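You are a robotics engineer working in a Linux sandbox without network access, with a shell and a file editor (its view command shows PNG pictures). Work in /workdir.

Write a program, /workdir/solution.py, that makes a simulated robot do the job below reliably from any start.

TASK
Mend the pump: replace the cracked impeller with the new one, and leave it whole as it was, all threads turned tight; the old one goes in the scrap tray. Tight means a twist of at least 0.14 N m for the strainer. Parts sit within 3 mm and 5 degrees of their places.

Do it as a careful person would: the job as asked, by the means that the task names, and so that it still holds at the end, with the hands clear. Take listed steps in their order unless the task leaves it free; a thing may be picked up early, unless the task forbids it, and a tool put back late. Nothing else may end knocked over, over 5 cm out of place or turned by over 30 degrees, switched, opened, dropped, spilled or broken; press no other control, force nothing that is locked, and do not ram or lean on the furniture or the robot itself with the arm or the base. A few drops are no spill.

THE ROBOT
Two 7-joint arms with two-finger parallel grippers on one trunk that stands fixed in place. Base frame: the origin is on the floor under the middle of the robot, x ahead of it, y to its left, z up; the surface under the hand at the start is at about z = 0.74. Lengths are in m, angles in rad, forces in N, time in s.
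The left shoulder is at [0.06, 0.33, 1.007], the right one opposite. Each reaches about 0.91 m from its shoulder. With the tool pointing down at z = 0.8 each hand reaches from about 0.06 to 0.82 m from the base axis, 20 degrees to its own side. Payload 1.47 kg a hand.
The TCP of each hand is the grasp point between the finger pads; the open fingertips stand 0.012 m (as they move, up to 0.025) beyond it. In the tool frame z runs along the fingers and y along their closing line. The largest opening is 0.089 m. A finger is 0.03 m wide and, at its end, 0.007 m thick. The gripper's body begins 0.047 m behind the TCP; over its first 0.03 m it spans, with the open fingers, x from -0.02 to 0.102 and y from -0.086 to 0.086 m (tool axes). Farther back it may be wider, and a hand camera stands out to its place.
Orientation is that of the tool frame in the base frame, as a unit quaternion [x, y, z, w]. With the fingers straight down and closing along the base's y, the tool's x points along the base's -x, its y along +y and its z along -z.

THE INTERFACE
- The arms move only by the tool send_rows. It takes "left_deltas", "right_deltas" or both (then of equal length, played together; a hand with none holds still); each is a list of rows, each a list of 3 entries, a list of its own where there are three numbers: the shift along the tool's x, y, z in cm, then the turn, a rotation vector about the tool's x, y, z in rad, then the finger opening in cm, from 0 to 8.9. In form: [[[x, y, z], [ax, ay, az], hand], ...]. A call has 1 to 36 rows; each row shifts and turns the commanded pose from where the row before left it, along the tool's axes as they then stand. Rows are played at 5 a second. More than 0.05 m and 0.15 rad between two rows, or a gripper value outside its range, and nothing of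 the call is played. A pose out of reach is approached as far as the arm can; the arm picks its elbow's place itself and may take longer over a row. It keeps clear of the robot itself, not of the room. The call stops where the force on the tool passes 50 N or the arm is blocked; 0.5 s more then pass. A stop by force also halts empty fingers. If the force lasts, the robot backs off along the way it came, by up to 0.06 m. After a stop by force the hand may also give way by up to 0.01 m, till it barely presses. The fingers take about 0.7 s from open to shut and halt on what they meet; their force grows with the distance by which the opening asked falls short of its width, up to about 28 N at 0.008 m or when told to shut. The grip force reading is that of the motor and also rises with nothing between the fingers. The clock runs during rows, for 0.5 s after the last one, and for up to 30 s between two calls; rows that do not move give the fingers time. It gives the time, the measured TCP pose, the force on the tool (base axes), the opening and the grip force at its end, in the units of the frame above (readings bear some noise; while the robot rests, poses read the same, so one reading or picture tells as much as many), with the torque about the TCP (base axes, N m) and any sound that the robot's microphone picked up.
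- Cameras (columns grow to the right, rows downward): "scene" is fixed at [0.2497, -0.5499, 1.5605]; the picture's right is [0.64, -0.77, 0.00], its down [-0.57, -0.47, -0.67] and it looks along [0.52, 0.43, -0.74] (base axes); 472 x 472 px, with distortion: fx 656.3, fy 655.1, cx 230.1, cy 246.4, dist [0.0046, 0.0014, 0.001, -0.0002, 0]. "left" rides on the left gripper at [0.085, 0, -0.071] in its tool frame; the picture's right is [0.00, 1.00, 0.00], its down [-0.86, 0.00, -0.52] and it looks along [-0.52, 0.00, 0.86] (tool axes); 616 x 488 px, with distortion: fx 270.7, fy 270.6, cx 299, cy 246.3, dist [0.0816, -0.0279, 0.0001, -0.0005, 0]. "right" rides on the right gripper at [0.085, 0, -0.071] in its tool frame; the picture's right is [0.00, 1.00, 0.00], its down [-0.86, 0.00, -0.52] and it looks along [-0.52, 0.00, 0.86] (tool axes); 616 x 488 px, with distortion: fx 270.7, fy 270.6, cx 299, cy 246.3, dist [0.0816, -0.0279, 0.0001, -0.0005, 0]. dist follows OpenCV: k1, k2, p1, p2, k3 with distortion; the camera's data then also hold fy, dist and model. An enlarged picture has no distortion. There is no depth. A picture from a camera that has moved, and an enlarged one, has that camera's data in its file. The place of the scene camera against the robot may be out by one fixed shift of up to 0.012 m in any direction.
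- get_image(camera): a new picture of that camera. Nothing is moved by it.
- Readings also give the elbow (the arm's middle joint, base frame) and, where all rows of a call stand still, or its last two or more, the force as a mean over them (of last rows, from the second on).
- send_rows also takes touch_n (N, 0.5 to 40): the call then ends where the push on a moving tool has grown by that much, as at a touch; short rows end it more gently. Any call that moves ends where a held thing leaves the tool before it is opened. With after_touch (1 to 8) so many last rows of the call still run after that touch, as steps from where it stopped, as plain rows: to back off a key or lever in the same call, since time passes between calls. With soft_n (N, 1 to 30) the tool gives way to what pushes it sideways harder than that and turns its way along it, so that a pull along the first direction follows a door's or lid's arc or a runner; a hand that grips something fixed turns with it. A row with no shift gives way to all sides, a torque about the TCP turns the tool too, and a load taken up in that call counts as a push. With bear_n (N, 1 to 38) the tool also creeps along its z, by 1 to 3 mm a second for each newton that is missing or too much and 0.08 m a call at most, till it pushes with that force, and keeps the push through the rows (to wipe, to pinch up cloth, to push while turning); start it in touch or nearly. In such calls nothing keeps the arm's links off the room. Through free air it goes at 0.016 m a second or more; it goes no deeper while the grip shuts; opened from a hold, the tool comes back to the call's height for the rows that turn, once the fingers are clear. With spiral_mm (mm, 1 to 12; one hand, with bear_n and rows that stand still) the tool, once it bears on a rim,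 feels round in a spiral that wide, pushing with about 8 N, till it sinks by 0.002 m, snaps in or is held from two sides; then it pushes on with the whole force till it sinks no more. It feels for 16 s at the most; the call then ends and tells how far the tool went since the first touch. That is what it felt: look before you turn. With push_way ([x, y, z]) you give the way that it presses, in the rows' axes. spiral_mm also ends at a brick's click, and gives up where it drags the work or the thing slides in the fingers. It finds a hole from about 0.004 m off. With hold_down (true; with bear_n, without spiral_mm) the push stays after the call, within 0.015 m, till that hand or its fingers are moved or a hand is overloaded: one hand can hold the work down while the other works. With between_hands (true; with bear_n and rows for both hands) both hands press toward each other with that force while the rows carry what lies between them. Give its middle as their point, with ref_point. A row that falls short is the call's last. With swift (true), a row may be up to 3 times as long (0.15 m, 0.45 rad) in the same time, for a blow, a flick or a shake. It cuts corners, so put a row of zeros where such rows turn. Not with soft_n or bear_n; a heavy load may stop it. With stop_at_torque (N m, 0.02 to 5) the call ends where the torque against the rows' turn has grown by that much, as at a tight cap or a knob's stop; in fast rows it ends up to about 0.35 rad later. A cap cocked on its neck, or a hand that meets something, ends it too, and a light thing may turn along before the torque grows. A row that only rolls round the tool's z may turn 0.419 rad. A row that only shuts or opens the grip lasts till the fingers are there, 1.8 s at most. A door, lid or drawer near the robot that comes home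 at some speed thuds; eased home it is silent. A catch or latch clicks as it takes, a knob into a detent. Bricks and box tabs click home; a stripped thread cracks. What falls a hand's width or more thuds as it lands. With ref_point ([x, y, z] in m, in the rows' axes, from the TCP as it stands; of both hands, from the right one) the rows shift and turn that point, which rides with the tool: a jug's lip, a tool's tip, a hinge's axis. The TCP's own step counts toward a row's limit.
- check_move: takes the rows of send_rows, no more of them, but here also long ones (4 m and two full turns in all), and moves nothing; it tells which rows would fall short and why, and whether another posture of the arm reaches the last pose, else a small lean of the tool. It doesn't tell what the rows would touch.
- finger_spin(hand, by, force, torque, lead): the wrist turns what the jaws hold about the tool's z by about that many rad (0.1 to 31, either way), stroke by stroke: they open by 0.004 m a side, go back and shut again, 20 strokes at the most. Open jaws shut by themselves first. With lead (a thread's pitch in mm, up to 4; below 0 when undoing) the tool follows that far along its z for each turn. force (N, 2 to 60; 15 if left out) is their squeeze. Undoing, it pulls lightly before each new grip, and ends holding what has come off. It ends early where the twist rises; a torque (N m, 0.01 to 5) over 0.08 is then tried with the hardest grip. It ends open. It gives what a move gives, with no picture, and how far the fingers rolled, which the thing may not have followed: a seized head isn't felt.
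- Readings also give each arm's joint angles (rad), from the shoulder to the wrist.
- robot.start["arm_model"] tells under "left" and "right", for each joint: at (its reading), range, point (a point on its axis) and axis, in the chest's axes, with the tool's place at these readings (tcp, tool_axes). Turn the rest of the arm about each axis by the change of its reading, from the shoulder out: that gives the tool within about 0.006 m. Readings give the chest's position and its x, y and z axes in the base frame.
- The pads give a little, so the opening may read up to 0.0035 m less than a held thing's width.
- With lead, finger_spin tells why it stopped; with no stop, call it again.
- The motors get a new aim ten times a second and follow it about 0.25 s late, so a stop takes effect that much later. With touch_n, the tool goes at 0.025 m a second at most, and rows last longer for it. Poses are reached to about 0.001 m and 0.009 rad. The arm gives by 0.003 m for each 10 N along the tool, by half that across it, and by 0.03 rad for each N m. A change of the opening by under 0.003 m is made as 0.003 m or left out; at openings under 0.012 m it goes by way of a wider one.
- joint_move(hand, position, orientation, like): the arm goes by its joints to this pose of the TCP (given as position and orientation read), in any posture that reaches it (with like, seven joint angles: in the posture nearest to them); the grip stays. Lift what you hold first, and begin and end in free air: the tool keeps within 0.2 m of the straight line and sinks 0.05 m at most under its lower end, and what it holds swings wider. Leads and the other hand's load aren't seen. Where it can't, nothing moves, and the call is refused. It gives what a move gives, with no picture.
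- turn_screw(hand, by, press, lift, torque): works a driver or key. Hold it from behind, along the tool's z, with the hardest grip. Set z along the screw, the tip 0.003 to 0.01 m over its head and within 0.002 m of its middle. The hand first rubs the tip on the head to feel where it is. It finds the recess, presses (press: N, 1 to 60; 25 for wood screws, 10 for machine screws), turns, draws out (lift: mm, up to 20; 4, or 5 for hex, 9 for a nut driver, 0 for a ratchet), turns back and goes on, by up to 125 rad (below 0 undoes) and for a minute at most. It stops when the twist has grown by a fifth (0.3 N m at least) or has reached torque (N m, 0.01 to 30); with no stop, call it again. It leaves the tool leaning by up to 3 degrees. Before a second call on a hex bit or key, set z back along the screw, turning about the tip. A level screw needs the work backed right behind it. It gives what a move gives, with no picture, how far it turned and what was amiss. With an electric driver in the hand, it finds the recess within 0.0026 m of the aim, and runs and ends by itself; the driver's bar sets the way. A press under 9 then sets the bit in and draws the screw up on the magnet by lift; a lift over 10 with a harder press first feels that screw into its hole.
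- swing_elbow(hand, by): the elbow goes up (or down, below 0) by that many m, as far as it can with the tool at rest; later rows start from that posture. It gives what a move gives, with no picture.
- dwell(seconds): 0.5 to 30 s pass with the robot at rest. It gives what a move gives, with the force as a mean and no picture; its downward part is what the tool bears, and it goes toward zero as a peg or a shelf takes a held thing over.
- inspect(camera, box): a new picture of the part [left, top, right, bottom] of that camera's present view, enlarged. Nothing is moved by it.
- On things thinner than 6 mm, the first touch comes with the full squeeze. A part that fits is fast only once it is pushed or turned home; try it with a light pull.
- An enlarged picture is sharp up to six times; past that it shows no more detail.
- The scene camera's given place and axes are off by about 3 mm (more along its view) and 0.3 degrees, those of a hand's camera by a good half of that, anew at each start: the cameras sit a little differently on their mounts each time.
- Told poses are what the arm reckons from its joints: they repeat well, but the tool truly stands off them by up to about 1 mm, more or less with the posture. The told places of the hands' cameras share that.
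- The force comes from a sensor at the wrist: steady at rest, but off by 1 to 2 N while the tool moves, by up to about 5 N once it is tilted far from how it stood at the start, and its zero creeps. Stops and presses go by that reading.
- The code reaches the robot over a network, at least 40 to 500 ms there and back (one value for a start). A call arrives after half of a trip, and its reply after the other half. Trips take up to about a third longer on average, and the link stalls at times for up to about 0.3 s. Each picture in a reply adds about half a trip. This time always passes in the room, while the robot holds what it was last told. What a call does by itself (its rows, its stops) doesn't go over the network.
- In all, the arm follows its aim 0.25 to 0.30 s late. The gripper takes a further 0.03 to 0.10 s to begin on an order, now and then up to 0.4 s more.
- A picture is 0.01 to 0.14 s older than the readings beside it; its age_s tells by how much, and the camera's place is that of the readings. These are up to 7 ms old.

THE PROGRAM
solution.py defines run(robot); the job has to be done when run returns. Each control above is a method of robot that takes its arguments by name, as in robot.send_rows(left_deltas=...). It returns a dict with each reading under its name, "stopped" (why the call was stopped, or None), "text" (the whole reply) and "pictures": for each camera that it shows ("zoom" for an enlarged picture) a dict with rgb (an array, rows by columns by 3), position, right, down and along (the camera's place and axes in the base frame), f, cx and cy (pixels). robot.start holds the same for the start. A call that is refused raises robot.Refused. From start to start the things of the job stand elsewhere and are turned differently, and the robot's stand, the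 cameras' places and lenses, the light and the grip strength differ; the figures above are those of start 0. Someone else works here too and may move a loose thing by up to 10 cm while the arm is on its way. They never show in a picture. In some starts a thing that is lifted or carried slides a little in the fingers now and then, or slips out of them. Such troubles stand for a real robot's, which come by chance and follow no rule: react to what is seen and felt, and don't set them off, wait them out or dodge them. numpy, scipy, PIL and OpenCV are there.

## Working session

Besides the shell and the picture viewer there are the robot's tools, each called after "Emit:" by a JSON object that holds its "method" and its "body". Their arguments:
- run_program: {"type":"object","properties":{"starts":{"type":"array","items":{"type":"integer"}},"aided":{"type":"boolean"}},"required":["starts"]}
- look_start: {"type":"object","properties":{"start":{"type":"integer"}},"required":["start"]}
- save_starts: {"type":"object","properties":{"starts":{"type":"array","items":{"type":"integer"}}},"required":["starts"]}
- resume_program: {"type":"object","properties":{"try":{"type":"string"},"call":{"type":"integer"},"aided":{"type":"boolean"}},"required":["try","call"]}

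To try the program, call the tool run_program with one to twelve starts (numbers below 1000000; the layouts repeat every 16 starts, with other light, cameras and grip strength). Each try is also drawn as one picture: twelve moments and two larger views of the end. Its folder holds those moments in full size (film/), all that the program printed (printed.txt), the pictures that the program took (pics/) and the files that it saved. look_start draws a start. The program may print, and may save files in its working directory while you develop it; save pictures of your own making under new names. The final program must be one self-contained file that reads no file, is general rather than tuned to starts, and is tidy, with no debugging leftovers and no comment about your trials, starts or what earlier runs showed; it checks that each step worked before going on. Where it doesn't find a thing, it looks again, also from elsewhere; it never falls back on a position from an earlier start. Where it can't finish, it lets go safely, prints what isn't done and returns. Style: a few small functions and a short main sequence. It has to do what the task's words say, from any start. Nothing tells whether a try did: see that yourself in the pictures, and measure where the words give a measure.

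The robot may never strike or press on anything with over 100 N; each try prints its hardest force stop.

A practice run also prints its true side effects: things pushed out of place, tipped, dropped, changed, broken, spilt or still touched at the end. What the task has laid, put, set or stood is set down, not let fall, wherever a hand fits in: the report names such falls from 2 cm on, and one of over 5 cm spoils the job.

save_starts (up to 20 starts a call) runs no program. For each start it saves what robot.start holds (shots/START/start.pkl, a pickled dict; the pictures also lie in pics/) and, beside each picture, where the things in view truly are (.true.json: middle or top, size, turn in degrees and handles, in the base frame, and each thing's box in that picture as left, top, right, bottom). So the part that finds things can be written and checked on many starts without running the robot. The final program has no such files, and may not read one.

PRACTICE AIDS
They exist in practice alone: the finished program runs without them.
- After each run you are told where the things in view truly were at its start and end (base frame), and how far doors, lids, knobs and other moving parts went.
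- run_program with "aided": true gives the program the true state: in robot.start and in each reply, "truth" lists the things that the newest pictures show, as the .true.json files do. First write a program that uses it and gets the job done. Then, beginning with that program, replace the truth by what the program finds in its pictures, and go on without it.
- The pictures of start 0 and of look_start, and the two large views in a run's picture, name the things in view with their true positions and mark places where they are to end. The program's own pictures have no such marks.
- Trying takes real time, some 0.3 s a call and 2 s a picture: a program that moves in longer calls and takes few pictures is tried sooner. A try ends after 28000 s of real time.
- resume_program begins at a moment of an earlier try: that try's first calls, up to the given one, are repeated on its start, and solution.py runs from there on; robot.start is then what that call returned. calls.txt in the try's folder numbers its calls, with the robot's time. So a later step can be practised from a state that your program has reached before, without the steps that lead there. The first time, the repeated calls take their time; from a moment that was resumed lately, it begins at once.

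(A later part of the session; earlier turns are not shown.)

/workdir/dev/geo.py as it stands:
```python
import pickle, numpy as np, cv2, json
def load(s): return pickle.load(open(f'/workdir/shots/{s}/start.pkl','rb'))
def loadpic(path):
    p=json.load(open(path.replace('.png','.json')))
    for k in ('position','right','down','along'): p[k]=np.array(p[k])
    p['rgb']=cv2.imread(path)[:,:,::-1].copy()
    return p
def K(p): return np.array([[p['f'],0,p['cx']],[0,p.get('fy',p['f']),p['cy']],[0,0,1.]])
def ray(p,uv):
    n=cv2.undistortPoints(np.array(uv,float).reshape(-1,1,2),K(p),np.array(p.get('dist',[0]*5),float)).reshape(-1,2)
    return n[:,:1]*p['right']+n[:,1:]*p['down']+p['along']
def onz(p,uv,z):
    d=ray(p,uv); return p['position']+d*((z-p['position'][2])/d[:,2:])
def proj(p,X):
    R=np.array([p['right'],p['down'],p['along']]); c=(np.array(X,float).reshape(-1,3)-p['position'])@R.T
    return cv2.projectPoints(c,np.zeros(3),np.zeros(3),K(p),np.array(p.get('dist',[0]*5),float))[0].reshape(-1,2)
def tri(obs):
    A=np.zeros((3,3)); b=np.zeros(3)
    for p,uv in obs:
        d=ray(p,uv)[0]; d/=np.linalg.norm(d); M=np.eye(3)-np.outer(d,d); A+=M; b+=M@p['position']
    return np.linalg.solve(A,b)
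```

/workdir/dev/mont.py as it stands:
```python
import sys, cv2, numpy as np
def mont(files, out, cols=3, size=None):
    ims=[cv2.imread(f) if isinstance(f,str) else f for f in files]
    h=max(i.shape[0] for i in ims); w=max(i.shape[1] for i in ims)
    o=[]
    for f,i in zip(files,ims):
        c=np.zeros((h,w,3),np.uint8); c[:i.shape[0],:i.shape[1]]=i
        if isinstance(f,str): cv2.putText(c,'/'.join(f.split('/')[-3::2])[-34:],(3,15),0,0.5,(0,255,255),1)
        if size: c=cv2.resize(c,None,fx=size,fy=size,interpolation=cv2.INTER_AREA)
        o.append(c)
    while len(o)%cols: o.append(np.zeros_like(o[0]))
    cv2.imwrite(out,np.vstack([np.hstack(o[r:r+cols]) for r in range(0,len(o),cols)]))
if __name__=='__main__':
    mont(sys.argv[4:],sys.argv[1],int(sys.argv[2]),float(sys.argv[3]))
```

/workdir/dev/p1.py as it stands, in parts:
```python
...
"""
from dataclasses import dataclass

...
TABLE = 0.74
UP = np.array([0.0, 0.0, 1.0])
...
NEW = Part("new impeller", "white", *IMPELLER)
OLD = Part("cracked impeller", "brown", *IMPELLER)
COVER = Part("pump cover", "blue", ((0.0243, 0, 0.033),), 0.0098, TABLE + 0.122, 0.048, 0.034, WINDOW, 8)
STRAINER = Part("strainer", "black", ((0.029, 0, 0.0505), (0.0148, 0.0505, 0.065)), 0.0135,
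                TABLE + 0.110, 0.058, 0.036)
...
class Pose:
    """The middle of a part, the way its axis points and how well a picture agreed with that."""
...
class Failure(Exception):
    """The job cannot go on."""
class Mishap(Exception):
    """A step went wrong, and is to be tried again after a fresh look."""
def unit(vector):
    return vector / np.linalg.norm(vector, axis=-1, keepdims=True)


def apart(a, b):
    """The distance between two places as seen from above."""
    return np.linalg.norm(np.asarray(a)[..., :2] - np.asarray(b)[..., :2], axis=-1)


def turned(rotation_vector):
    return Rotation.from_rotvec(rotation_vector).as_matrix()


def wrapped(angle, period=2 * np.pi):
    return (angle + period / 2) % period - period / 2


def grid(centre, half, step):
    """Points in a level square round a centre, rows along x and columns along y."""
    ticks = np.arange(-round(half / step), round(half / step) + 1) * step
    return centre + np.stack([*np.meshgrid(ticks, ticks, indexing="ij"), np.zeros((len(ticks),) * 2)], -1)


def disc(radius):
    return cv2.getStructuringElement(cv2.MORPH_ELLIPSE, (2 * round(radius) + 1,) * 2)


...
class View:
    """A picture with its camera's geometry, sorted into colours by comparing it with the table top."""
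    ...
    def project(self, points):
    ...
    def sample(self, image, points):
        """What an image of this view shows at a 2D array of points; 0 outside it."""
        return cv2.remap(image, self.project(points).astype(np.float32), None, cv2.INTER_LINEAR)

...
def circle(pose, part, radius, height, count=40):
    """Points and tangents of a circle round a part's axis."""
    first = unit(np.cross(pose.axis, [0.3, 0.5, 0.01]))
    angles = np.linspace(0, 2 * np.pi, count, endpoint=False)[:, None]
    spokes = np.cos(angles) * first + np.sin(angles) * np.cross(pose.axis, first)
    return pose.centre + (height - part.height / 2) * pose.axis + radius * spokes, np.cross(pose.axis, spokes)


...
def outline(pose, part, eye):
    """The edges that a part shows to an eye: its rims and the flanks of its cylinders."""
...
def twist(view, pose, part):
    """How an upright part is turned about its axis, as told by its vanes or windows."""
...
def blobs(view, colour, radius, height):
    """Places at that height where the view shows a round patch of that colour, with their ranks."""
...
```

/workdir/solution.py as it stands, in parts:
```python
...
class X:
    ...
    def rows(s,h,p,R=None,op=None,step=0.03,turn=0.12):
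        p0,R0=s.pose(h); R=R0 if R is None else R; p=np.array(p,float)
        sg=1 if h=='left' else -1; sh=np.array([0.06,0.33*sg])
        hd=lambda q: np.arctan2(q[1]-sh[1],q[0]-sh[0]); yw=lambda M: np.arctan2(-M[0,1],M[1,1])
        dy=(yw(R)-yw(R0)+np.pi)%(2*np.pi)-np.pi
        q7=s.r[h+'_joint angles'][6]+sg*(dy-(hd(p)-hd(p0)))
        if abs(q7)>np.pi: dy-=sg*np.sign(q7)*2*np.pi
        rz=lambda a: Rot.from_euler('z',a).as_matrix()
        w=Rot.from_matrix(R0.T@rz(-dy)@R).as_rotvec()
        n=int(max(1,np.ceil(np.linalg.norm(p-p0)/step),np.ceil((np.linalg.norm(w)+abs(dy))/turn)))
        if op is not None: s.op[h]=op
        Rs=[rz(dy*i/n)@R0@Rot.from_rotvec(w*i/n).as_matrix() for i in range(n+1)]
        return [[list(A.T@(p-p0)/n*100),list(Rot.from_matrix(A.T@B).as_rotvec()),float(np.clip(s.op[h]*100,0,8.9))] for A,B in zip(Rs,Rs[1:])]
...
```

View /workdir/dev/m.png

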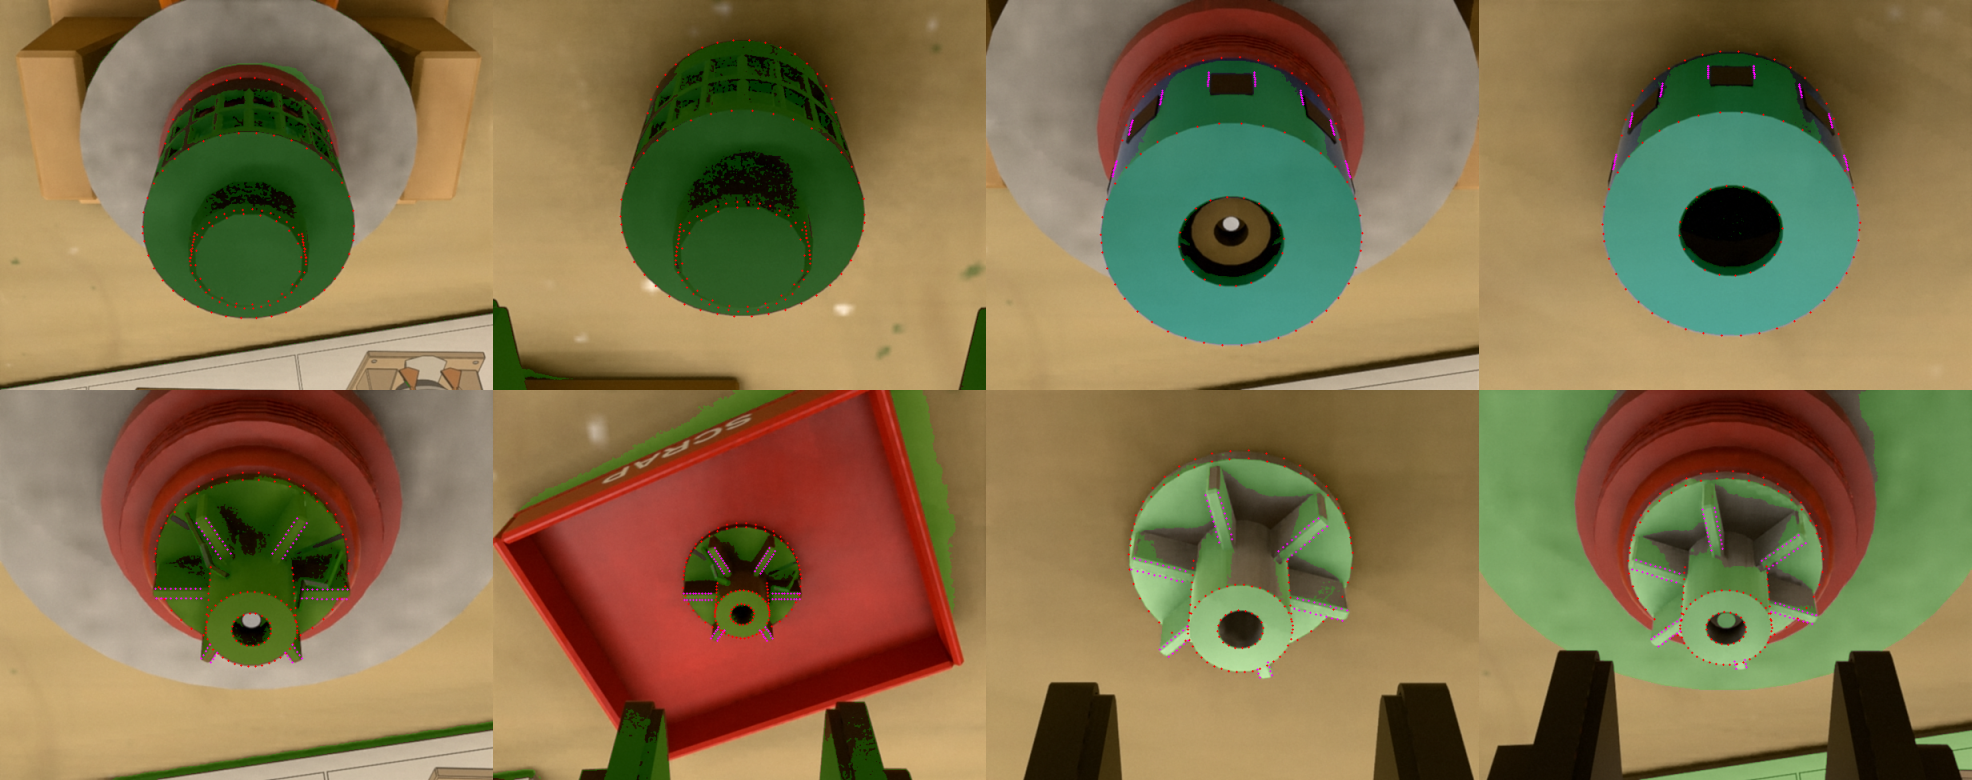

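```bash
cd /workdir; cat >> dev/p1.py <<'EOF'


def fingertip(opening):
    """How far the fingertips stand beyond the TCP."""
    return np.interp(opening, (0.02, 0.048, 0.07, 0.089), (0.025, 0.023, 0.019, 0.0125))


def finger_corners(opening):
    """The corners of both fingers and of the gripper's body, in the tool frame."""
    gap, tip = opening / 2, fingertip(opening)
    profile = ((0.0165, gap - 0.002, tip + 0.002), (0.0165, gap + 0.010, tip + 0.002), (0.0165, gap + 0.017, tip - 0.012),
               (0.022, gap + 0.04, tip - 0.06), (0.022, gap - 0.002, tip - 0.06))
    fingers = [np.array([(s * x, side * y, z) for x, y, z in profile for s in (-1, 1)]) for side in (-1, 1)]
    return fingers + [np.array([(x, y, z) for x in (-0.02, 0.024) for y in (-0.06, 0.06) for z in (-0.047, -0.065)])]
EOF
cat > dev/t2.py <<'EOF'
import sys,time; sys.path.insert(0,'/workdir/dev')
from p1 import *
import geo, json
from mont import mont
np.set_printoptions(precision=3,suppress=True,linewidth=170)
ims=[];maps=[]
for s in range(16):
    d=geo.load(s); T={t['name']:t for c in ('left','right','scene') for t in json.load(open(f'/workdir/shots/{s}/pics/000_{c}.true.json'))['things'] if 'centre' in t}
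    V={}
    for c,p in d['pictures'].items():
        f=[np.array(d[c+'_position'])+k@Rotation.from_quat(d[c+'_orientation']).as_matrix().T for k in finger_corners(d[c+'_opening'])] if c!='scene' else ()
        V[c]=View(p,fingers=f)
    out=f'{s:2d}'
    for part,z in ((STRAINER,STRAINER.seat),(NEW,TABLE)):
        C=[]
        for c,v in V.items():
            for r,x in blobs(v,part.colour,part.radius,z+part.height/2):
                if 0.3<x[0]<0.82 and abs(x[1])<0.5: C.append((r,c,x))
        C.sort(key=lambda a:-a[0])
        out+=' | '+' '.join(f"{c[0]}{r:.2f}{'*' if apart(x,T[part.name]['centre'])<0.025 else ''}" for r,c,x in C[:7])+f' n={len(C)}'
    print(out)
    G=grid(np.array([0.6,0,TABLE]),0.6,0.005)
    free=sum(v.sample(v.masks['table'],G)>0.5 for c,v in V.items())
    maps.append(cv2.resize(np.dstack([np.uint8(np.minimum(free,3)*60+(free>0)*60)[::-1,::-1]]*3),None,fx=1.5,fy=1.5,interpolation=0)[50:330])
    if s in (0,5,8,13):
        v=V['right']; im=np.ascontiguousarray(v.picture['rgb'][:,:,::-1]).copy(); im[v.clear==0]+=np.uint8([60,0,0]); im[v.masks['table']>0]//=np.uint8([1,1,2]); ims.append(im)
mont(ims,'/workdir/dev/m.png',4,0.7); mont(maps,'/workdir/dev/m2.png',4,1)
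a,b=cv2.imread('/workdir/dev/m.png'),cv2.imread('/workdir/dev/m2.png'); b=cv2.copyMakeBorder(b,0,0,0,a.shape[1]-b.shape[1],0); cv2.imwrite('/workdir/dev/m.png',np.vstack([a,b]))
EOF
python3 dev/t2.py
```

```text
 0 | s0.51* r0.41* r0.27 s0.25 s0.20 n=5 | s0.65* r0.61* l0.54* l0.54 r0.53 s0.51 r0.44 n=36
 1 | s0.56* r0.48* s0.45 s0.40 r0.34 s0.34 r0.27 n=10 | r0.67* s0.66* l0.65* r0.56 l0.50 l0.44 s0.41 n=33
 2 | s0.50 r0.41* s0.37 l0.36* r0.27 r0.24 s0.20 n=12 | s0.64* r0.63* l0.63* r0.54 l0.52 l0.42 s0.38 n=33
 3 | s0.55* r0.48* s0.41 r0.31 l0.29 l0.29 r0.28 n=19 | s0.65* r0.62* l0.55 r0.55 l0.54* r0.48 s0.45 n=29
 4 | s0.49* s0.42 s0.40 r0.37* r0.36* s0.35 s0.31 n=20 | s0.66* l0.66* r0.64* r0.58 l0.49 s0.48 s0.36 n=24
 5 | s0.53 r0.52* s0.36 r0.35 s0.29 l0.25 r0.24 n=10 | s0.58* r0.53 l0.51 s0.42 l0.37 s0.36 r0.35* n=21
 6 | s0.44* s0.34 s0.32 s0.31 l0.29* s0.28 l0.25 n=33 | r0.61* l0.54 r0.53 s0.52* l0.44* l0.41 s0.38 n=50
 7 | s0.54* l0.42* s0.41 s0.40 s0.38 r0.28 s0.27 n=61 | s0.67* r0.63* l0.61* r0.55 l0.51 r0.43 r0.41 n=38
 8 | s0.53* r0.51* s0.43 r0.37 r0.28 l0.26 s0.24 n=13 | s0.60* r0.54 l0.51 l0.37 l0.36 l0.35 s0.35 n=36
 9 | s0.56* s0.42 l0.42* r0.41* s0.35 s0.26 s0.26 n=54 | s0.65* r0.63* l0.62* l0.54 r0.53 s0.41 r0.35 n=53
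10 | s0.56* r0.50* r0.37 s0.37 r0.35 s0.32 l0.28 n=46 | r0.62* r0.56 l0.52* l0.51 s0.43* l0.40 l0.37 n=29
11 | s0.57* r0.44* s0.39 r0.36 r0.26 s0.22 s0.22 n=43 | s0.67* r0.61* l0.57* l0.53 r0.52 s0.48 l0.44 n=27
12 | s0.56* s0.52 l0.49 s0.42 r0.38* s0.38 l0.28 n=41 | s0.65* r0.62* r0.53 l0.50 l0.44 s0.43 s0.40 n=32
13 | s0.44 s0.42 l0.34* s0.30 r0.29* l0.25 r0.24 n=14 | l0.64* r0.64* s0.53* l0.53 r0.53 r0.46 l0.43 n=22
14 | s0.52 r0.51* s0.42 s0.41 s0.37 r0.34 s0.33 n=11 | s0.60* r0.59* r0.57 l0.46 l0.46 s0.46 r0.36 n=27
15 | s0.52* s0.52 r0.49* s0.37 s0.34 r0.32 r0.32 n=53 | r0.63* l0.56* r0.54 l0.52 s0.51* l0.42 r0.38 n=48
```

View /workdir/dev/m.png

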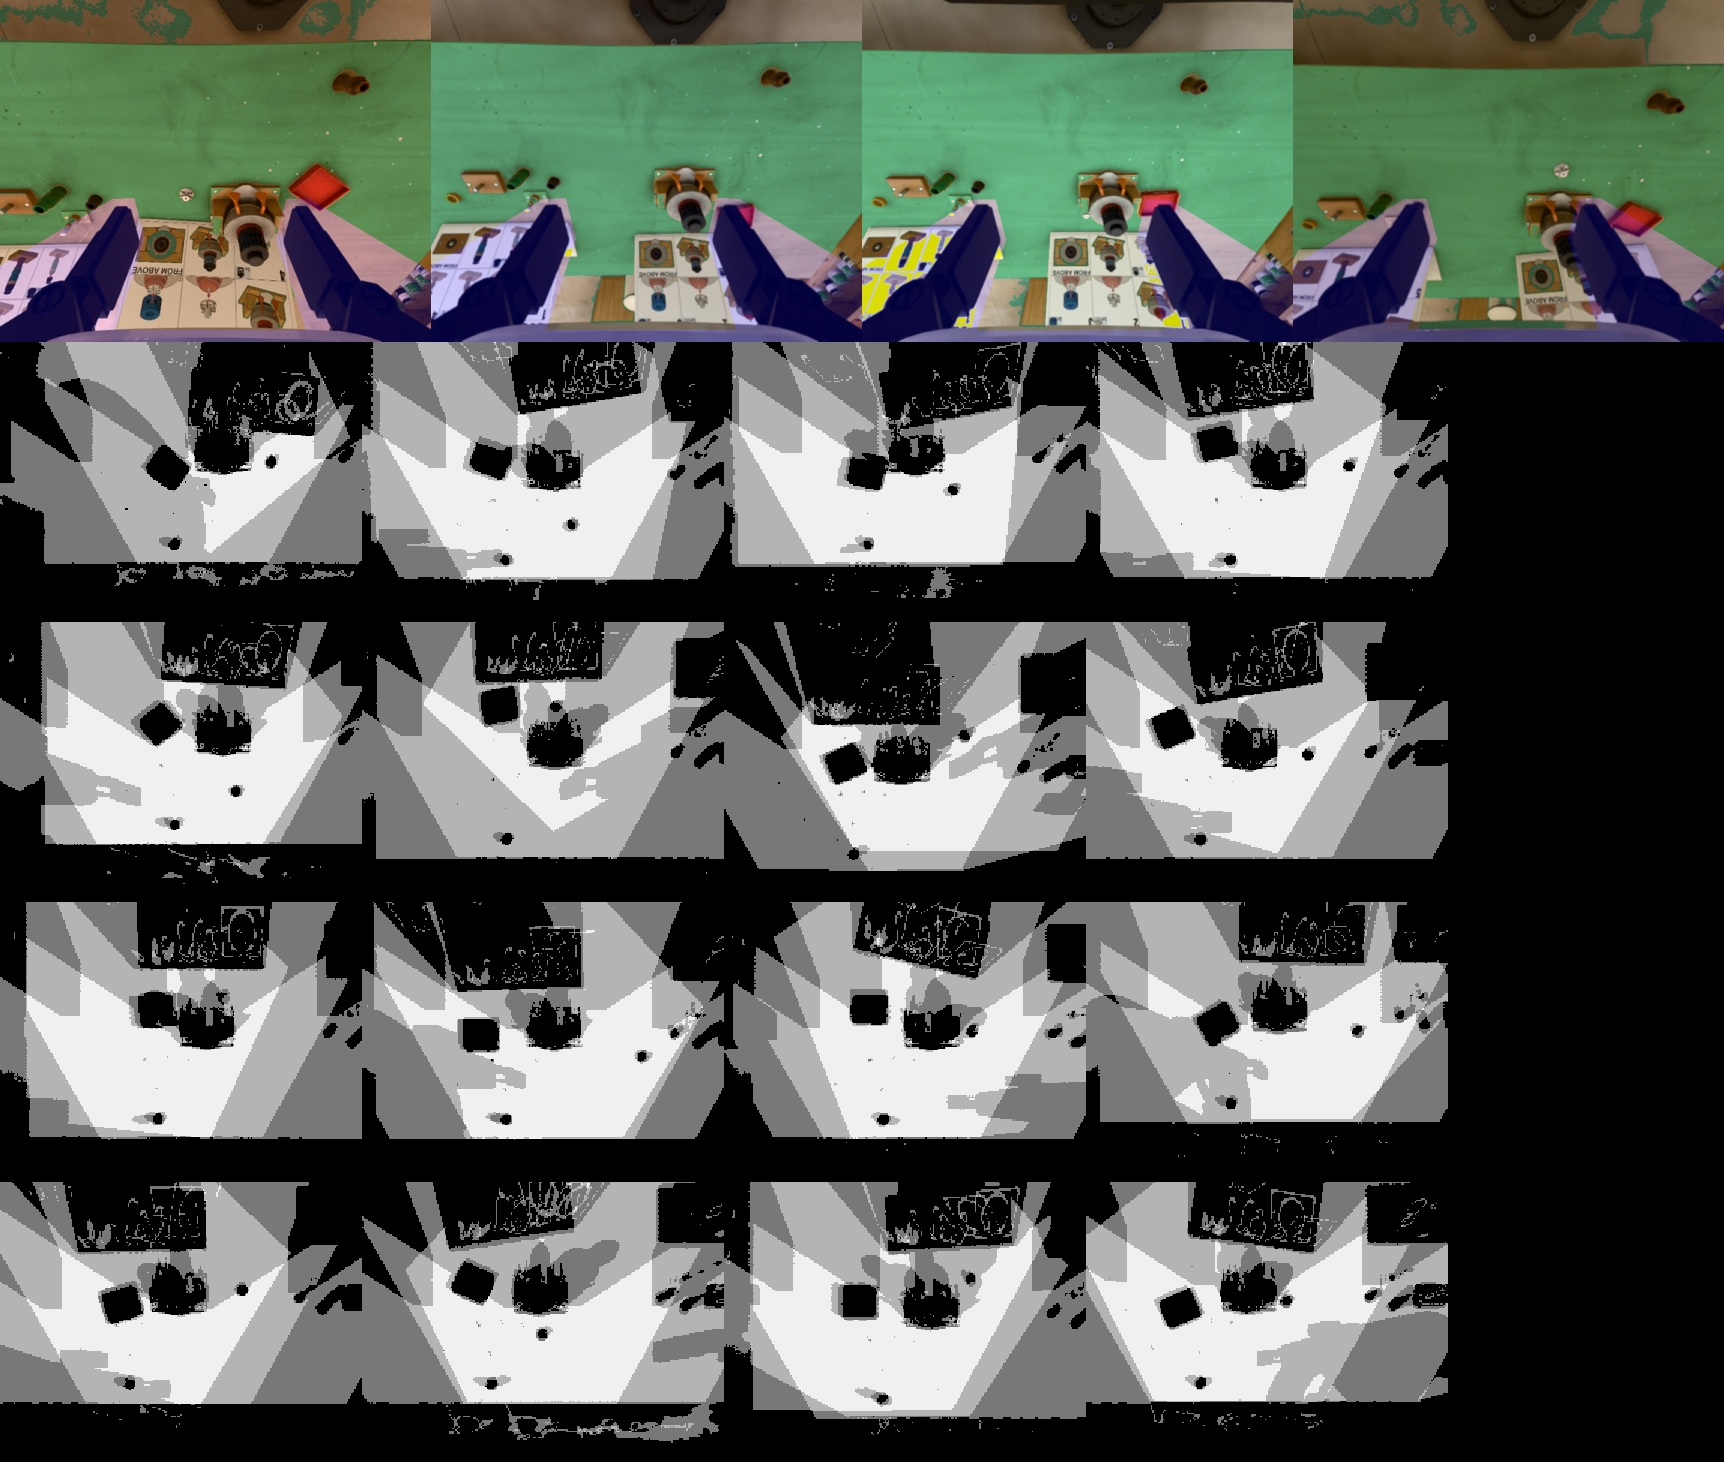

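```bash
cd /workdir; python3 - <<'EOF'
s=open('dev/p1.py').read()
a=s.index("def finger_corners")
s=s[:a]+'''def gripper_boxes(opening):
    """Pads, fingers, knuckles and body in the tool frame, each as its spans along x, y and z."""
    gap, tip = opening / 2 - 0.002, fingertip(opening) + 0.002
    links = ((0.0165, 0.012, 0.0, 0.016), (0.0165, 0.019, 0.014, 0.045), (0.018, 0.034, 0.045, 0.07))
    return [((-x, x), sorted((side * gap, side * (gap + y))), (tip - top, tip - low))
            for x, y, low, top in links for side in (-1, 1)] + [((-0.02, 0.024), (-0.06, 0.06), (-0.065, -0.047))]
'''
open('dev/p1.py','w').write(s)
EOF
cat > dev/p2.py <<'EOF'


class Camera:
    """One of the robot's cameras; hand is the hand that it rides on."""

    def __init__(self, robot, name, hand=None):
        self.robot, self.name, self.hand = robot, name, hand
        self.offset, self.table_rgb = np.zeros(3), None
        self.last = self.view_of(robot.start["pictures"][name])
        self.table_rgb = self.last.table_rgb

    def view_of(self, picture):
        if self.hand is None:
            return View(picture, self.table_rgb)
        position, axes = self.hand.position, self.hand.axes
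        fingers = [position + np.array(list(product(*box))) @ axes.T for box in gripper_boxes(self.hand.gap)]
        return View(picture, self.table_rgb, axes @ self.offset, fingers)

    def look(self):
        self.last = self.view_of(self.robot.get_image(camera=self.name)["pictures"][self.name])
        return self.last

    def enlarge(self, point, half):
        """An enlarged view of what lies within half of a point in the last view."""
        size = np.array(self.last.clear.shape[::-1])
        depth = max((point - self.last.eye) @ self.last.axes[2], 0.05)
        span = size * np.clip(2 * half * self.last.picture["f"] / depth / size[1], 1 / 6, 0.8)
        corner = np.clip(self.last.project(point) - span / 2, 0, size - span)
        box = [int(value) for value in (*corner, *(corner + span))]
        return self.view_of(self.robot.inspect(camera=self.name, box=box)["pictures"]["zoom"])


# ---------------------------------------------------------------- moving

SHUT = 0.0
OPEN = 0.089
REACH = 0.642           # from shoulder to wrist
CRUISE = TABLE + 0.21   # the TCP's height when it passes over the pump
HOVER = 0.04            # the TCP's height over a part that it looks at


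def yaw_of(axes):
    return np.arctan2(-axes[0, 1], axes[1, 1])


def pointing_down(yaw):
    return turned(yaw * UP) @ np.diag([-1.0, 1.0, -1.0])


@dataclass
class Load:
    """A part in the fingers: its middle and its axis in the tool frame, and its twist less the tool's yaw."""
    part: Part
    centre: np.ndarray
    axis: np.ndarray
    twist: float = 0.0


class Hand:
    """One arm with its gripper and camera."""

    def __init__(self, robot, side):
        self.robot, self.side, self.sign = robot, side, 1 if side == "left" else -1
        self.shoulder = np.array([0.06, 0.33 * self.sign, 1.007])
        self.opening, self.load = OPEN, None
        self.read(robot.start)
        self.camera = Camera(robot, side, self)

    def read(self, reply):
        self.position = np.array(reply[self.side + "_position"])
        self.axes = Rotation.from_quat(reply[self.side + "_orientation"]).as_matrix()
        self.gap = reply[self.side + "_opening"]
        self.wrist = reply[self.side + "_joint angles"][6]
        return reply["stopped"]

    def heading(self, position):
        x, y, _ = position - self.shoulder
        return np.arctan2(y, x)

    def facing(self, position, roll=0.9):
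        """Tool axes pointing down, with the wrist so far round from where the camera faces the shoulder."""
        return pointing_down(self.heading(position) + self.sign * roll)

    def roll(self, position, axes):
        """The reverse of facing. The wrist's end stops lie on both sides of roll 0."""
        return self.sign * (yaw_of(axes) - self.heading(position)) % (2 * np.pi)

    def stretch(self, position, axes):
        arm = position - 0.247 * axes[:, 2] - self.shoulder
        along = arm @ axes[:, 2]
        return np.hypot(np.linalg.norm(arm - along * axes[:, 2]) - 0.076, along)

    def lean(self, position, axes):
        """The least rotation, away from the shoulder, that brings the tool into reach of a place."""
        outward = unit(np.cross(position - self.shoulder, UP))
        for angle in np.arange(0, 0.7, 0.02):
            if self.stretch(position, turned(angle * outward) @ axes) <= REACH:
                break
        return angle * outward

    def leaning(self, position, axes):
        return turned(self.lean(position, axes)) @ axes

    def send(self, rows, **options):
        """Play rows and tell why they were stopped. Raises a mishap when the load is gone."""
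        rows = [[(100 * shift).tolist(), turn.tolist(), round(100 * self.opening, 2)] for shift, turn in rows]
        stopped = None
        while rows and not stopped:
            stopped = self.read(self.robot.send_rows(**{self.side + "_deltas": rows[:36]}, **options))
            rows = rows[36:]
        if self.load and (self.gap < 0.5 * self.load.part.width or "left the tool" in (stopped or "")):
            part, self.load = self.load.part, None
            raise Mishap(f"the {part.name} slipped out of the fingers")
        return stopped

    def rows(self, position, axes, step):
        """Rows along a straight line, with the wrist rolling the way round that its stops allow."""
        roll = self.wrist + np.pi + wrapped(self.roll(self.position, self.axes) - self.wrist - np.pi)
        yaw = self.sign * (self.roll(position, axes) - roll) + self.heading(position) - self.heading(self.position)
        if abs(wrapped(yaw)) < 0.1 and apart(position, self.position) < 0.03:
            yaw = wrapped(yaw)
        tilt = Rotation.from_matrix(self.axes.T @ turned(-yaw * UP) @ axes).as_rotvec()
        way = position - self.position
        count = int(max(np.linalg.norm(way) / step, (abs(yaw) + np.linalg.norm(tilt)) / 0.13)) + 1
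        frames = [turned(t * yaw * UP) @ self.axes @ turned(t * tilt) for t in np.linspace(0, 1, count + 1)]
        return [(a.T @ way / count, Rotation.from_matrix(a.T @ b).as_rotvec()) for a, b in zip(frames, frames[1:])]

    def move(self, position, axes, step=0.025):
        """Go straight to a pose through free air."""
        stopped = self.send(self.rows(position, axes, step))
        if stopped or np.linalg.norm(position - self.position) > 0.012:
            raise Mishap(f"the {self.side} hand did not get to {position.round(3)}: {stopped or 'out of reach'}")

    def feel(self, position, axes, step=0.003, touch_n=4, **options):
        """Go slowly to a pose, and tell whether something was touched on the way."""
        return bool(self.send(self.rows(position, axes, step), touch_n=touch_n, **options))

    def wait(self, rows=1, **options):
        return self.send([(np.zeros(3), np.zeros(3))] * rows, **options)

    def set_opening(self, opening):
        self.opening = min(opening, OPEN)
        self.wait()

    def release(self):
        self.load = None
        self.set_opening(self.gap + 0.022)

    def rise(self, height, step=0.025):
        if self.position[2] < height - 0.003:
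            above = np.array([*self.position[:2], height])
            self.move(above, self.leaning(above, self.axes), step)

    def spin(self, angle, **options):
        """Turn the strainer stroke by stroke, and tell why that stopped."""
        lead = np.sign(angle) * PITCH
        stopped = self.read(self.robot.finger_spin(hand=self.side, by=angle, lead=lead, force=20, **options))
        self.opening = self.gap
        return stopped or ""


# ---------------------------------------------------------------- the bench

PITCH = 2.0             # of the strainer's thread, in mm
TIGHT = 0.22            # N m
SURE = 0.36             # the least score of a fit that is believed
TRAY_FLOOR = 0.004
CELL = 0.005
CELLS = grid(np.array([0.6, 0.0, TABLE]), 0.65, CELL)


def bare_table(views):
    """The cells in which at least one of the views shows the bare table top."""
    bare = np.uint8(sum(view.sample(view.masks["table"], CELLS) > 0.5 for view in views) > 0)
    return cv2.morphologyEx(cv2.morphologyEx(bare, cv2.MORPH_OPEN, disc(1)), cv2.MORPH_CLOSE, disc(1)) > 0


class Bench:
    """The robot's hands and cameras, and what they have found out about the things on the table."""

    def __init__(self, robot):
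        self.hands = [Hand(robot, "left"), Hand(robot, "right")]
        self.cameras = [hand.camera for hand in self.hands] + [Camera(robot, "scene")]
        self.bare = bare_table([camera.last for camera in self.cameras])
        self.pump = self.fitter = self.tray = None
        self.poses, self.twists = {}, {}

    def survey(self):
        """New views from all cameras; returns the cells that are bare now."""
        bare = bare_table([camera.look() for camera in self.cameras])
        self.bare |= bare
        return bare

    def on_pump(self, pose):
        return self.pump is not None and apart(pose.centre, self.pump) < 0.02

    def in_tray(self, pose):
        return self.tray is not None and apart(pose.centre, self.tray) < 0.04

    def seated(self, part):
        return Pose(np.array([*self.pump[:2], part.seat + part.height / 2]), UP)

    def obstacles(self, bare, but=None):
        """Points that stand for the things on the table, except for the part in pose but."""
        taken = ~bare
        for pose in self.poses.values():
            taken |= apart(CELLS, pose.centre) < 0.025
        if but is not None:
            taken &= apart(CELLS, but.centre) > 0.04
        low = apart(CELLS, self.tray) < 0.08 if self.tray is not None else np.zeros_like(taken)
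        from_pump = apart(CELLS, self.pump)
        layers = ((0.02, taken), (0.05, taken & ~low), (0.09, taken & ~low), (0.06, from_pump < 0.085),
                  (0.10, from_pump < 0.065), (0.14, from_pump < 0.035), (0.17, from_pump < 0.035))
        return np.concatenate([CELLS[cells] + height * UP for height, cells in layers])

    def travel(self, hand, position, axes):
        """Take a hand to a pose: up, across and down, with the other hand out of the way."""
        for other in self.hands:
            home = np.array([0.30, 0.36 * other.sign, 1.12])
            if other is not hand and apart(other.position, home) > 0.02:
                self.cross(other, home, other.facing(home, 0.5))
        self.cross(hand, position, axes)

    def cross(self, hand, position, axes):
        line = np.linspace(hand.position, position, 20)
        height = CRUISE if self.pump is None or apart(line, self.pump).min() < 0.18 else TABLE + 0.125
        if apart(hand.position, position) > 0.03 or abs(wrapped(yaw_of(axes) - yaw_of(hand.axes))) > 0.2:
            hand.rise(height)
            above = np.array([*position[:2], max(height, position[2])])
            hand.move(above, hand.leaning(above, axes))
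        hand.move(position, hand.leaning(position, axes))


def clearance(obstacles, position, axes, opening):
    """The room that the gripper has at the side when it comes down to a pose."""
    near = (obstacles[apart(obstacles, position) < 0.2] - position) @ axes
    body = ((-0.035, 0.11), (-0.06, 0.06), (-0.2, -0.04))
    room = 0.05
    for xs, ys, zs in gripper_boxes(opening) + [body]:
        x, y, _ = near[near[:, 2] < zs[1]].T
        dx, dy = np.abs(x - np.mean(xs)) - np.ptp(xs) / 2, np.abs(y - np.mean(ys)) - np.ptp(ys) / 2
        room = np.maximum(dx, dy).min(initial=room)
    return room


# ---------------------------------------------------------------- finding

def viewpoints(bench):
    """Look from where the cameras are, then from one place after another; yields after each look."""
    bench.survey()
    yield
    middle = bench.pump if bench.pump is not None else np.array([0.55, 0.0, 0.0])
    for x, y, roll in ((-0.18, 0.0, 0.9), (-0.04, 0.12, 3.6), (-0.15, 0.3, 0.6), (-0.25, 0.1, 3.1)):
        for hand in sorted(bench.hands, key=lambda hand: apart(hand.shoulder, middle)):
            place = np.array([middle[0] + x, middle[1] + y * hand.sign, TABLE + 0.32])
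            hand.opening = OPEN
            bench.travel(hand, place, hand.facing(place, roll))
            bench.survey()
            yield


def spot(bench, part, foot, allowed):
    """The best fit of a part, with its foot at that height, among the patches of its colour."""
    patches = [(rank, place, camera) for camera in bench.cameras
               for rank, place in blobs(camera.last, part.colour, part.radius, foot + part.height / 2) if allowed(place)]
    best = Pose(None, None)
    for _, place, camera in sorted(patches, key=lambda patch: -patch[0])[:5]:
        pose = fit(camera.enlarge(place, part.radius + 0.04), part, [Pose(place, UP)], 0.025)
        best = max(best, pose, key=lambda pose: pose.score)
        if best.score > SURE + 0.15:
            break
    return best if best.score > SURE else None


def measure(bench, hand, part, pose):
    """A close look at a part that is thought to have this pose; returns its true pose and the view."""
    bench.bare |= bare_table([hand.camera.look()])
    view = hand.camera.enlarge(pose.centre, part.radius + 0.022)
    found = fit(view, part, [pose], 0.025)
    if found.score < SURE:
        raise Mishap(f"the {part.name} is not where it was thought to be")
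    if bench.on_pump(found):
        sight = found.centre - view.eye
        found.centre = view.eye + sight * ((bench.pump - view.eye)[:2] @ sight[:2]) / (sight[:2] @ sight[:2])
    return found, view


def over(part, pose):
    return pose.centre + (part.height / 2 + HOVER) * UP


def find_pump(bench):
    """Find the pump by its strainer. Two looks from opposite sides also tell the camera's error."""
    for _ in viewpoints(bench):
        pose = spot(bench, STRAINER, STRAINER.seat, lambda place: 0.3 < place[0] < 0.8 and abs(place[1]) < 0.5)
        if pose is None:
            continue
        hand = min(bench.hands, key=lambda hand: apart(hand.shoulder, pose.centre))
        looks = []
        try:
            for roll in (np.pi / 2, np.pi / 2, 3 * np.pi / 2):
                place = over(STRAINER, pose)
                bench.travel(hand, place, hand.facing(place, roll))
                pose, _ = measure(bench, hand, STRAINER, pose)
                looks.append(pose.centre)
        except Mishap as mishap:
            print(f"{mishap}; looking again")
            continue
        bench.pump, bench.fitter = (looks[1] + looks[2]) / 2, hand
        hand.camera.offset = hand.axes.T @ (bench.pump - looks[2])
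        bench.poses.update({part: bench.seated(part) for part in (STRAINER, COVER, OLD)})
        return
    raise Failure("the pump was not found")


def find(bench, part):
    """Where a part is; it is searched for when that is not known."""
    if part not in bench.poses:
        for _ in viewpoints(bench):
            near_bare = CELLS[bench.bare]
            pose = spot(bench, part, TABLE, lambda place: apart(near_bare, place).min() < 0.05 and place[0] < 0.85)
            if pose:
                bench.poses[part] = pose
                break
        else:
            raise Failure(f"the {part.name} was not found")
    return bench.poses[part]


def tray_in(bench, view):
    """The middle of the scrap tray, if the view shows all or most of it."""
    red = np.uint8(view.sample(view.masks["red"], CELLS + 0.014 * UP) > 0.5)
    count, labels = cv2.connectedComponents(cv2.morphologyEx(red, cv2.MORPH_OPEN, disc(1)))
    for label in range(1, count):
        points = CELLS[labels == label]
        (x, y), sides, _ = cv2.minAreaRect(np.float32(points[:, :2]))
        if 0.075 < min(sides) < 0.125 and 0.095 < max(sides) < 0.14 and len(points) * CELL ** 2 > 0.005:
            if apart((x, y), bench.pump) > 0.1:
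                return np.array([x, y, TABLE + TRAY_FLOOR])
    return None


def find_tray(bench):
    for _ in viewpoints(bench):
        for camera in bench.cameras:
            bench.tray = tray_in(bench, camera.last)
            if bench.tray is not None:
                return
    raise Failure("the scrap tray was not found")


# ---------------------------------------------------------------- handling

def approach_opening(part):
    return min(part.width + 0.024, OPEN)


def grip_point(part, pose):
    return pose.centre + (part.grip - part.height / 2) * UP


def best_grasp(bench, part, pose, wanted):
    """The hand and the tool axes that take a part with most room and least lean; wanted is preferred."""
    position, obstacles = grip_point(part, pose), bench.obstacles(bench.bare, pose)
    if bench.on_pump(pose):
        return bench.fitter, bench.fitter.facing(position)
    choices = []
    for hand, roll in product(bench.hands, np.arange(0.5, 5.8, 0.2)):
        axes = hand.leaning(position + 0.02 * UP, hand.facing(position, roll))
        room = clearance(obstacles, position, axes, approach_opening(part))
        tilt = np.abs(axes[2, :2]) @ (0.1, 0.3)
        choices.append((min(room, 0.025) - tilt - 0.001 * abs(roll - 0.9) + 0.012 * (hand is wanted), hand, axes))
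    return max(choices, key=lambda choice: choice[0])[1:]


def hover(bench, hand, part, pose, axes):
    """Bring the open hand right over a part; returns the part's pose and the last view of it."""
    hand.opening = approach_opening(part)
    for _ in range(3):
        bench.travel(hand, over(part, pose), axes)
        expected, (pose, view) = pose, measure(bench, hand, part, pose)
        if apart(pose.centre, expected.centre) < 0.004:
            break
    return pose, view


def pick(bench, part, wanted):
    """Take a part and lift it clear; returns the hand that holds it."""
    pose = find(bench, part)
    del bench.poses[part]
    hand, axes = best_grasp(bench, part, pose, wanted)
    pose, view = hover(bench, hand, part, pose, axes)
    angle = twist(view, pose, part) if part.marks else 0.0
    if bench.on_pump(pose):
        bench.twists.setdefault(part.seat, angle)
    if hand.feel(grip_point(part, pose), axes):
        raise Mishap(f"the fingers met something on their way down to the {part.name}")
    offset = hand.axes.T @ (pose.centre - hand.position) * (1, 0, 1)
    load = Load(part, offset, axes.T @ UP, angle - yaw_of(hand.axes))
    if part is STRAINER and bench.on_pump(pose):
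        unscrew(hand)
    hand.set_opening(SHUT)
    if abs(hand.gap - part.width) > 0.005:
        raise Mishap(f"the fingers did not close on the {part.name}")
    hand.load = load
    if bench.on_pump(pose):
        hand.rise(CRUISE, 0.005)
    return hand


def unscrew(hand):
    for _ in range(3):
        if "come off" in hand.spin(-25):
            return
    raise Failure("the strainer does not come off its thread")


def placing(hand, foot, yaw):
    """The tool's pose, at that yaw, that stands its load upright with its foot at a place."""
    axes = pointing_down(yaw)
    axes = Rotation.align_vectors([UP], [axes @ hand.load.axis])[0].as_matrix() @ axes
    return foot + hand.load.part.height / 2 * UP - axes @ hand.load.centre, axes


def put_down(bench, hand, foot, yaw):
    """Lower the load till it stands, let go and look where it is."""
    part = hand.load.part
    position, axes = placing(hand, foot, yaw)
    axes = hand.leaning(position, axes)
    bench.travel(hand, position + 0.03 * UP, axes)
    if not hand.feel(position - 0.012 * UP, axes, 0.002, 3) or hand.position[2] > position[2] + 0.02:
        raise Mishap(f"the {part.name} did not meet the surface where it should")
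    hand.release()
    pose = Pose(foot + part.height / 2 * UP, UP)
    hand.rise(over(part, pose)[2])
    bench.poses[part], _ = measure(bench, hand, part, pose)


def set_aside(bench, hand):
    """Stand the load on a bare patch of the table that both hands reach."""
    start = np.array([bench.pump[0] - 0.2, bench.pump[1], TABLE])
    position, axes = placing(hand, start, yaw_of(hand.facing(start)))
    if apart(hand.position, bench.pump) < 0.18:
        bench.travel(hand, np.array([*position[:2], CRUISE]), axes)
    obstacles = bench.obstacles(bench.survey())
    choices = []
    for foot in grid(start, 0.2, 0.02).reshape(-1, 3):
        if all(0.25 < apart(foot, other.shoulder) < 0.66 for other in bench.hands):
            room = apart(obstacles, foot).min()
            choices.append((min(room, 0.1) - 0.05 * apart(foot, hand.position), foot))
    foot = max(choices, key=lambda choice: choice[0])[1]
    put_down(bench, hand, foot, yaw_of(hand.facing(foot)))


def scrap(bench, hand):
    """Stand the load in the scrap tray, or where the other hand can take it over."""
    yaw = yaw_of(hand.facing(bench.tray))
    position, axes = placing(hand, bench.tray, yaw)
    if np.linalg.norm(hand.lean(position, axes)) > 0.2:
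        return set_aside(bench, hand)
    bench.travel(hand, position + 0.15 * UP, axes)
    tray = tray_in(bench, hand.camera.look())
    if tray is None:
        set_aside(bench, hand)
        return find_tray(bench)
    bench.tray, moved = tray, apart(tray, bench.tray) > 0.025
    return scrap(bench, hand) if moved else put_down(bench, hand, tray, yaw)


def mount(bench, hand):
    """Lower the load onto the pump, turned as the part there was, or hand it over for a better hold."""
    part = hand.load.part
    if hand is not bench.fitter or hand.load.axis[2] > -0.999:
        return set_aside(bench, hand)
    yaw = yaw_of(hand.facing(bench.pump, 1.1))
    if part.marks:
        yaw += wrapped(bench.twists[part.seat] - hand.load.twist - yaw, 2 * np.pi / part.repeats)
    position, axes = placing(hand, np.array([*bench.pump[:2], part.seat]), yaw)
    bench.travel(hand, np.array([*position[:2], CRUISE]), axes)
    hand.feel(position - 0.003 * UP, axes, 0.001, 8, soft_n=1)
    if hand.position[2] > position[2] + (0.016 if part is STRAINER else 0.003):
        hand.wait(10, bear_n=5, spiral_mm=4)
    if hand.position[2] > position[2] + (0.02 if part is STRAINER else 0.01):
        hand.rise(CRUISE, 0.005)
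        return set_aside(bench, hand)
    hand.release()
    hand.rise(over(part, bench.seated(part))[2])
    bench.poses[part], _ = measure(bench, hand, part, bench.seated(part))


def above_seat(bench, part):
    """How far a part is from lying home on the pump."""
    return np.linalg.norm(find(bench, part).centre - bench.seated(part).centre)


def bring(bench, part, put, done, wanted=None):
    """Take a part and put it somewhere, again and again until done() says that it is there."""
    hand = None
    for _ in range(10):
        try:
            if hand is None or hand.load is None:
                if done():
                    return
                hand = pick(bench, part, wanted)
            put(bench, hand)
        except Mishap as mishap:
            print(f"{mishap}; trying again")
    raise Failure(f"the {part.name} could not be put in its place")


def tighten(bench):
    """Screw the strainer down until it is tight, and see that it has gone all the way."""
    hand = bench.fitter
    for _ in range(4):
        pose = bench.poses[STRAINER]
        position = grip_point(STRAINER, pose)
        hand.opening = approach_opening(STRAINER)
        bench.travel(hand, over(STRAINER, pose), hand.facing(position, 3.1))
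        hand.feel(position, hand.facing(position, 3.1))
        tight = "torque asked for" in hand.spin(25, torque=TIGHT)
        hand.release()
        hand.rise(over(STRAINER, pose)[2])
        bench.poses[STRAINER], _ = measure(bench, hand, STRAINER, bench.seated(STRAINER))
        if tight and above_seat(bench, STRAINER) < 0.0025:
            return
    raise Failure("the strainer is not screwed tight")


def mend(bench):
    find_pump(bench)
    for part in (STRAINER, COVER):
        bring(bench, part, set_aside, lambda: not bench.on_pump(find(bench, part)))
    find_tray(bench)
    nearest = min(bench.hands, key=lambda hand: apart(hand.shoulder, bench.tray))
    bring(bench, OLD, scrap, lambda: bench.in_tray(find(bench, OLD)), nearest)
    for part, play in ((NEW, 0.0025), (COVER, 0.0025), (STRAINER, 0.014)):
        bring(bench, part, mount, lambda: above_seat(bench, part) < play, bench.fitter)
    tighten(bench)


def run(robot):
    bench = Bench(robot)
    try:
        mend(bench)
        print("The pump is mended.")
    except (Failure, Mishap) as failure:
        print(f"Not finished: {failure}.")
    for hand in bench.hands:
        hand.rise(CRUISE + 0.05)
EOF
sed -i 's/^from dataclasses import dataclass/from dataclasses import dataclass\nfrom itertools import product/' dev/p1.py
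cat > dev/shim.py <<'EOF'


# ======== development shim ========
import pickle, sys, traceback, json
np.set_printoptions(precision=4, suppress=True, linewidth=200)
_log = open('log.txt', 'w')
_truth = {}
def _w(*a): print(*a, file=_log, flush=True)
_print = print
def print(*a, **k):
    _print(*a, **k)
    if 'file' not in k: _print('PRINT', *a, file=_log, flush=True)
class _Spy:
    def __init__(s, r): s._r = r; s.start = r.start; s.Refused = r.Refused; s.n = 0; s.t=0
    def __getattr__(s, name):
        def f(**k):
            r = getattr(s._r, name)(**k); s.n += 1; s.t=r.get('time',s.t)
            st = [x.name for x in traceback.extract_stack()[:-1]]; st = '>'.join(st[st.index('mend')+1:] if 'mend' in st else st[-3:])
            if name in ('send_rows', 'finger_spin', 'joint_move'):
                h = k.get('hand') or ('left' if 'left_deltas' in k else 'right')
                R = Rotation.from_quat(r[h+'_orientation']).as_matrix()
                ex = {a: b for a, b in r.items() if a not in ('text','truth','pictures','time','stopped') and not a.startswith(('left_','right_','chest','stopped')) and 'joints allow' not in a}
                _w(f"#{s.n} t={r['time']:.0f} {st} {h[0]} p={np.array(r[h+'_position'])} yaw={np.degrees(yaw_of(R)):.0f} tilt={np.degrees(np.arccos(min(1,-R[2,2]))):.1f} F={np.array(r[h+'_wrist_force'])} op={r[h+'_opening']} gf={r[h+'_gripper_force']} q7={r[h+'_joint angles'][6]:.2f}", ('STOP '+r['stopped'][:110]) if r['stopped'] else '', ex or '')
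            if 'pictures' in r and r['pictures']: _state['n']=s.n
            for t in r.get('truth', []):
                if 'centre' in t:
                    o = _truth.get(t['name']); _truth[t['name']] = t
                    if o is None or o['centre'] != t['centre'] or o['tilt'] != t['tilt'] or o['yaw'] != t['yaw']:
                        _w(f"    truth #{s.n} {t['name']} {t['centre']} yaw={t['yaw']} tilt={t['tilt']} z={t['foot_top_z']}")
            return r
        return f
_state={'n':0,'k':0}
_fit = fit
def fit(view, part, guesses, spread, *a, **k):
    p = _fit(view, part, guesses, spread, *a, **k); t = _truth.get(part.name); _state['k']+=1
    _w(f"    fit{_state['k']} #{_state['n']} {part.name} {p.centre} axis={p.axis.round(2)} score={p.score:.2f}", f"err={(p.centre-t['centre'])*1e3} tilt={t['tilt']}" if t else '')
    im = np.ascontiguousarray(view.picture['rgb'][:, :, ::-1]).copy()
    for u in view.project(outline(p, part, view.eye)[0]): cv2.circle(im, tuple(np.clip(u,-999,2000).round().astype(int)), 1, (0, 255, 0), -1)
    cv2.putText(im, f"#{_state['n']} {part.name} {p.score:.2f}", (5, 40), 0, 0.8, (0, 255, 255), 2)
    cv2.imwrite(f"fit{_state['k']:02d}.jpg", im)
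    pickle.dump(dict(picture={a:b for a,b in view.picture.items()}, table=view.table_rgb, eye=view.eye, clear=np.packbits(view.clear>0), part=part.name, guesses=[(g.centre,g.axis) for g in guesses], spread=spread, truth=t, found=(p.centre,p.axis,p.score)), open(f"fit{_state['k']:02d}.pkl", 'wb'))
    return p
_run = run
def run(robot):
    try: _run(_Spy(robot))
    except Exception: _w(traceback.format_exc()); raise
EOF
cat > dev/build.sh <<'EOF'
cd /workdir; if [ "$1" = final ]; then cat dev/p1.py dev/p2.py > solution.py; else cat dev/p1.py dev/p2.py dev/shim.py $1 > solution.py; fi; python3 -c "import ast;ast.parse(open('solution.py').read())"; wc -l solution.py
EOF
sh dev/build.sh
```

```text
845 solution.py
```

Emit:
{"method": "run_program", "body": {"starts": [0], "aided": true}}

```text
start 0: the program ran to its end; ended at 488 s after 234 calls; force stops 0; side effects: none; picture: runs/009_start0/film.png
truly, at the start (base frame, m): new impeller middle [0.631, -0.296, 0.751], turned -70.0 degrees; pump cover middle [0.67, -0.14, 0.878], turned -90.0 degrees; strainer middle [0.67, -0.14, 0.883], turned -90.0 degrees; scrap tray top [0.608, 0.043, 0.744], turned -125.0 degrees; call insert middle [0.365, 0.02, 0.771], turned -86.0 degrees; scrap tray middle [0.608, 0.043, 0.751], turned -125.0 degrees
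truly, at the end (base frame, m): pump cover middle [0.67, -0.14, 0.878], turned 0.0 degrees; strainer middle [0.67, -0.14, 0.889], turned -99.0 degrees; cracked impeller middle [0.611, 0.043, 0.755], turned -73.0 degrees; scrap tray top [0.608, 0.043, 0.744], turned -125.0 degrees; call insert middle [0.365, 0.02, 0.771], turned -86.0 degrees; scrap tray middle [0.608, 0.043, 0.751], turned -125.0 degrees
the strainer is not where it was thought to be; trying again
Not finished: the strainer was not found.
```

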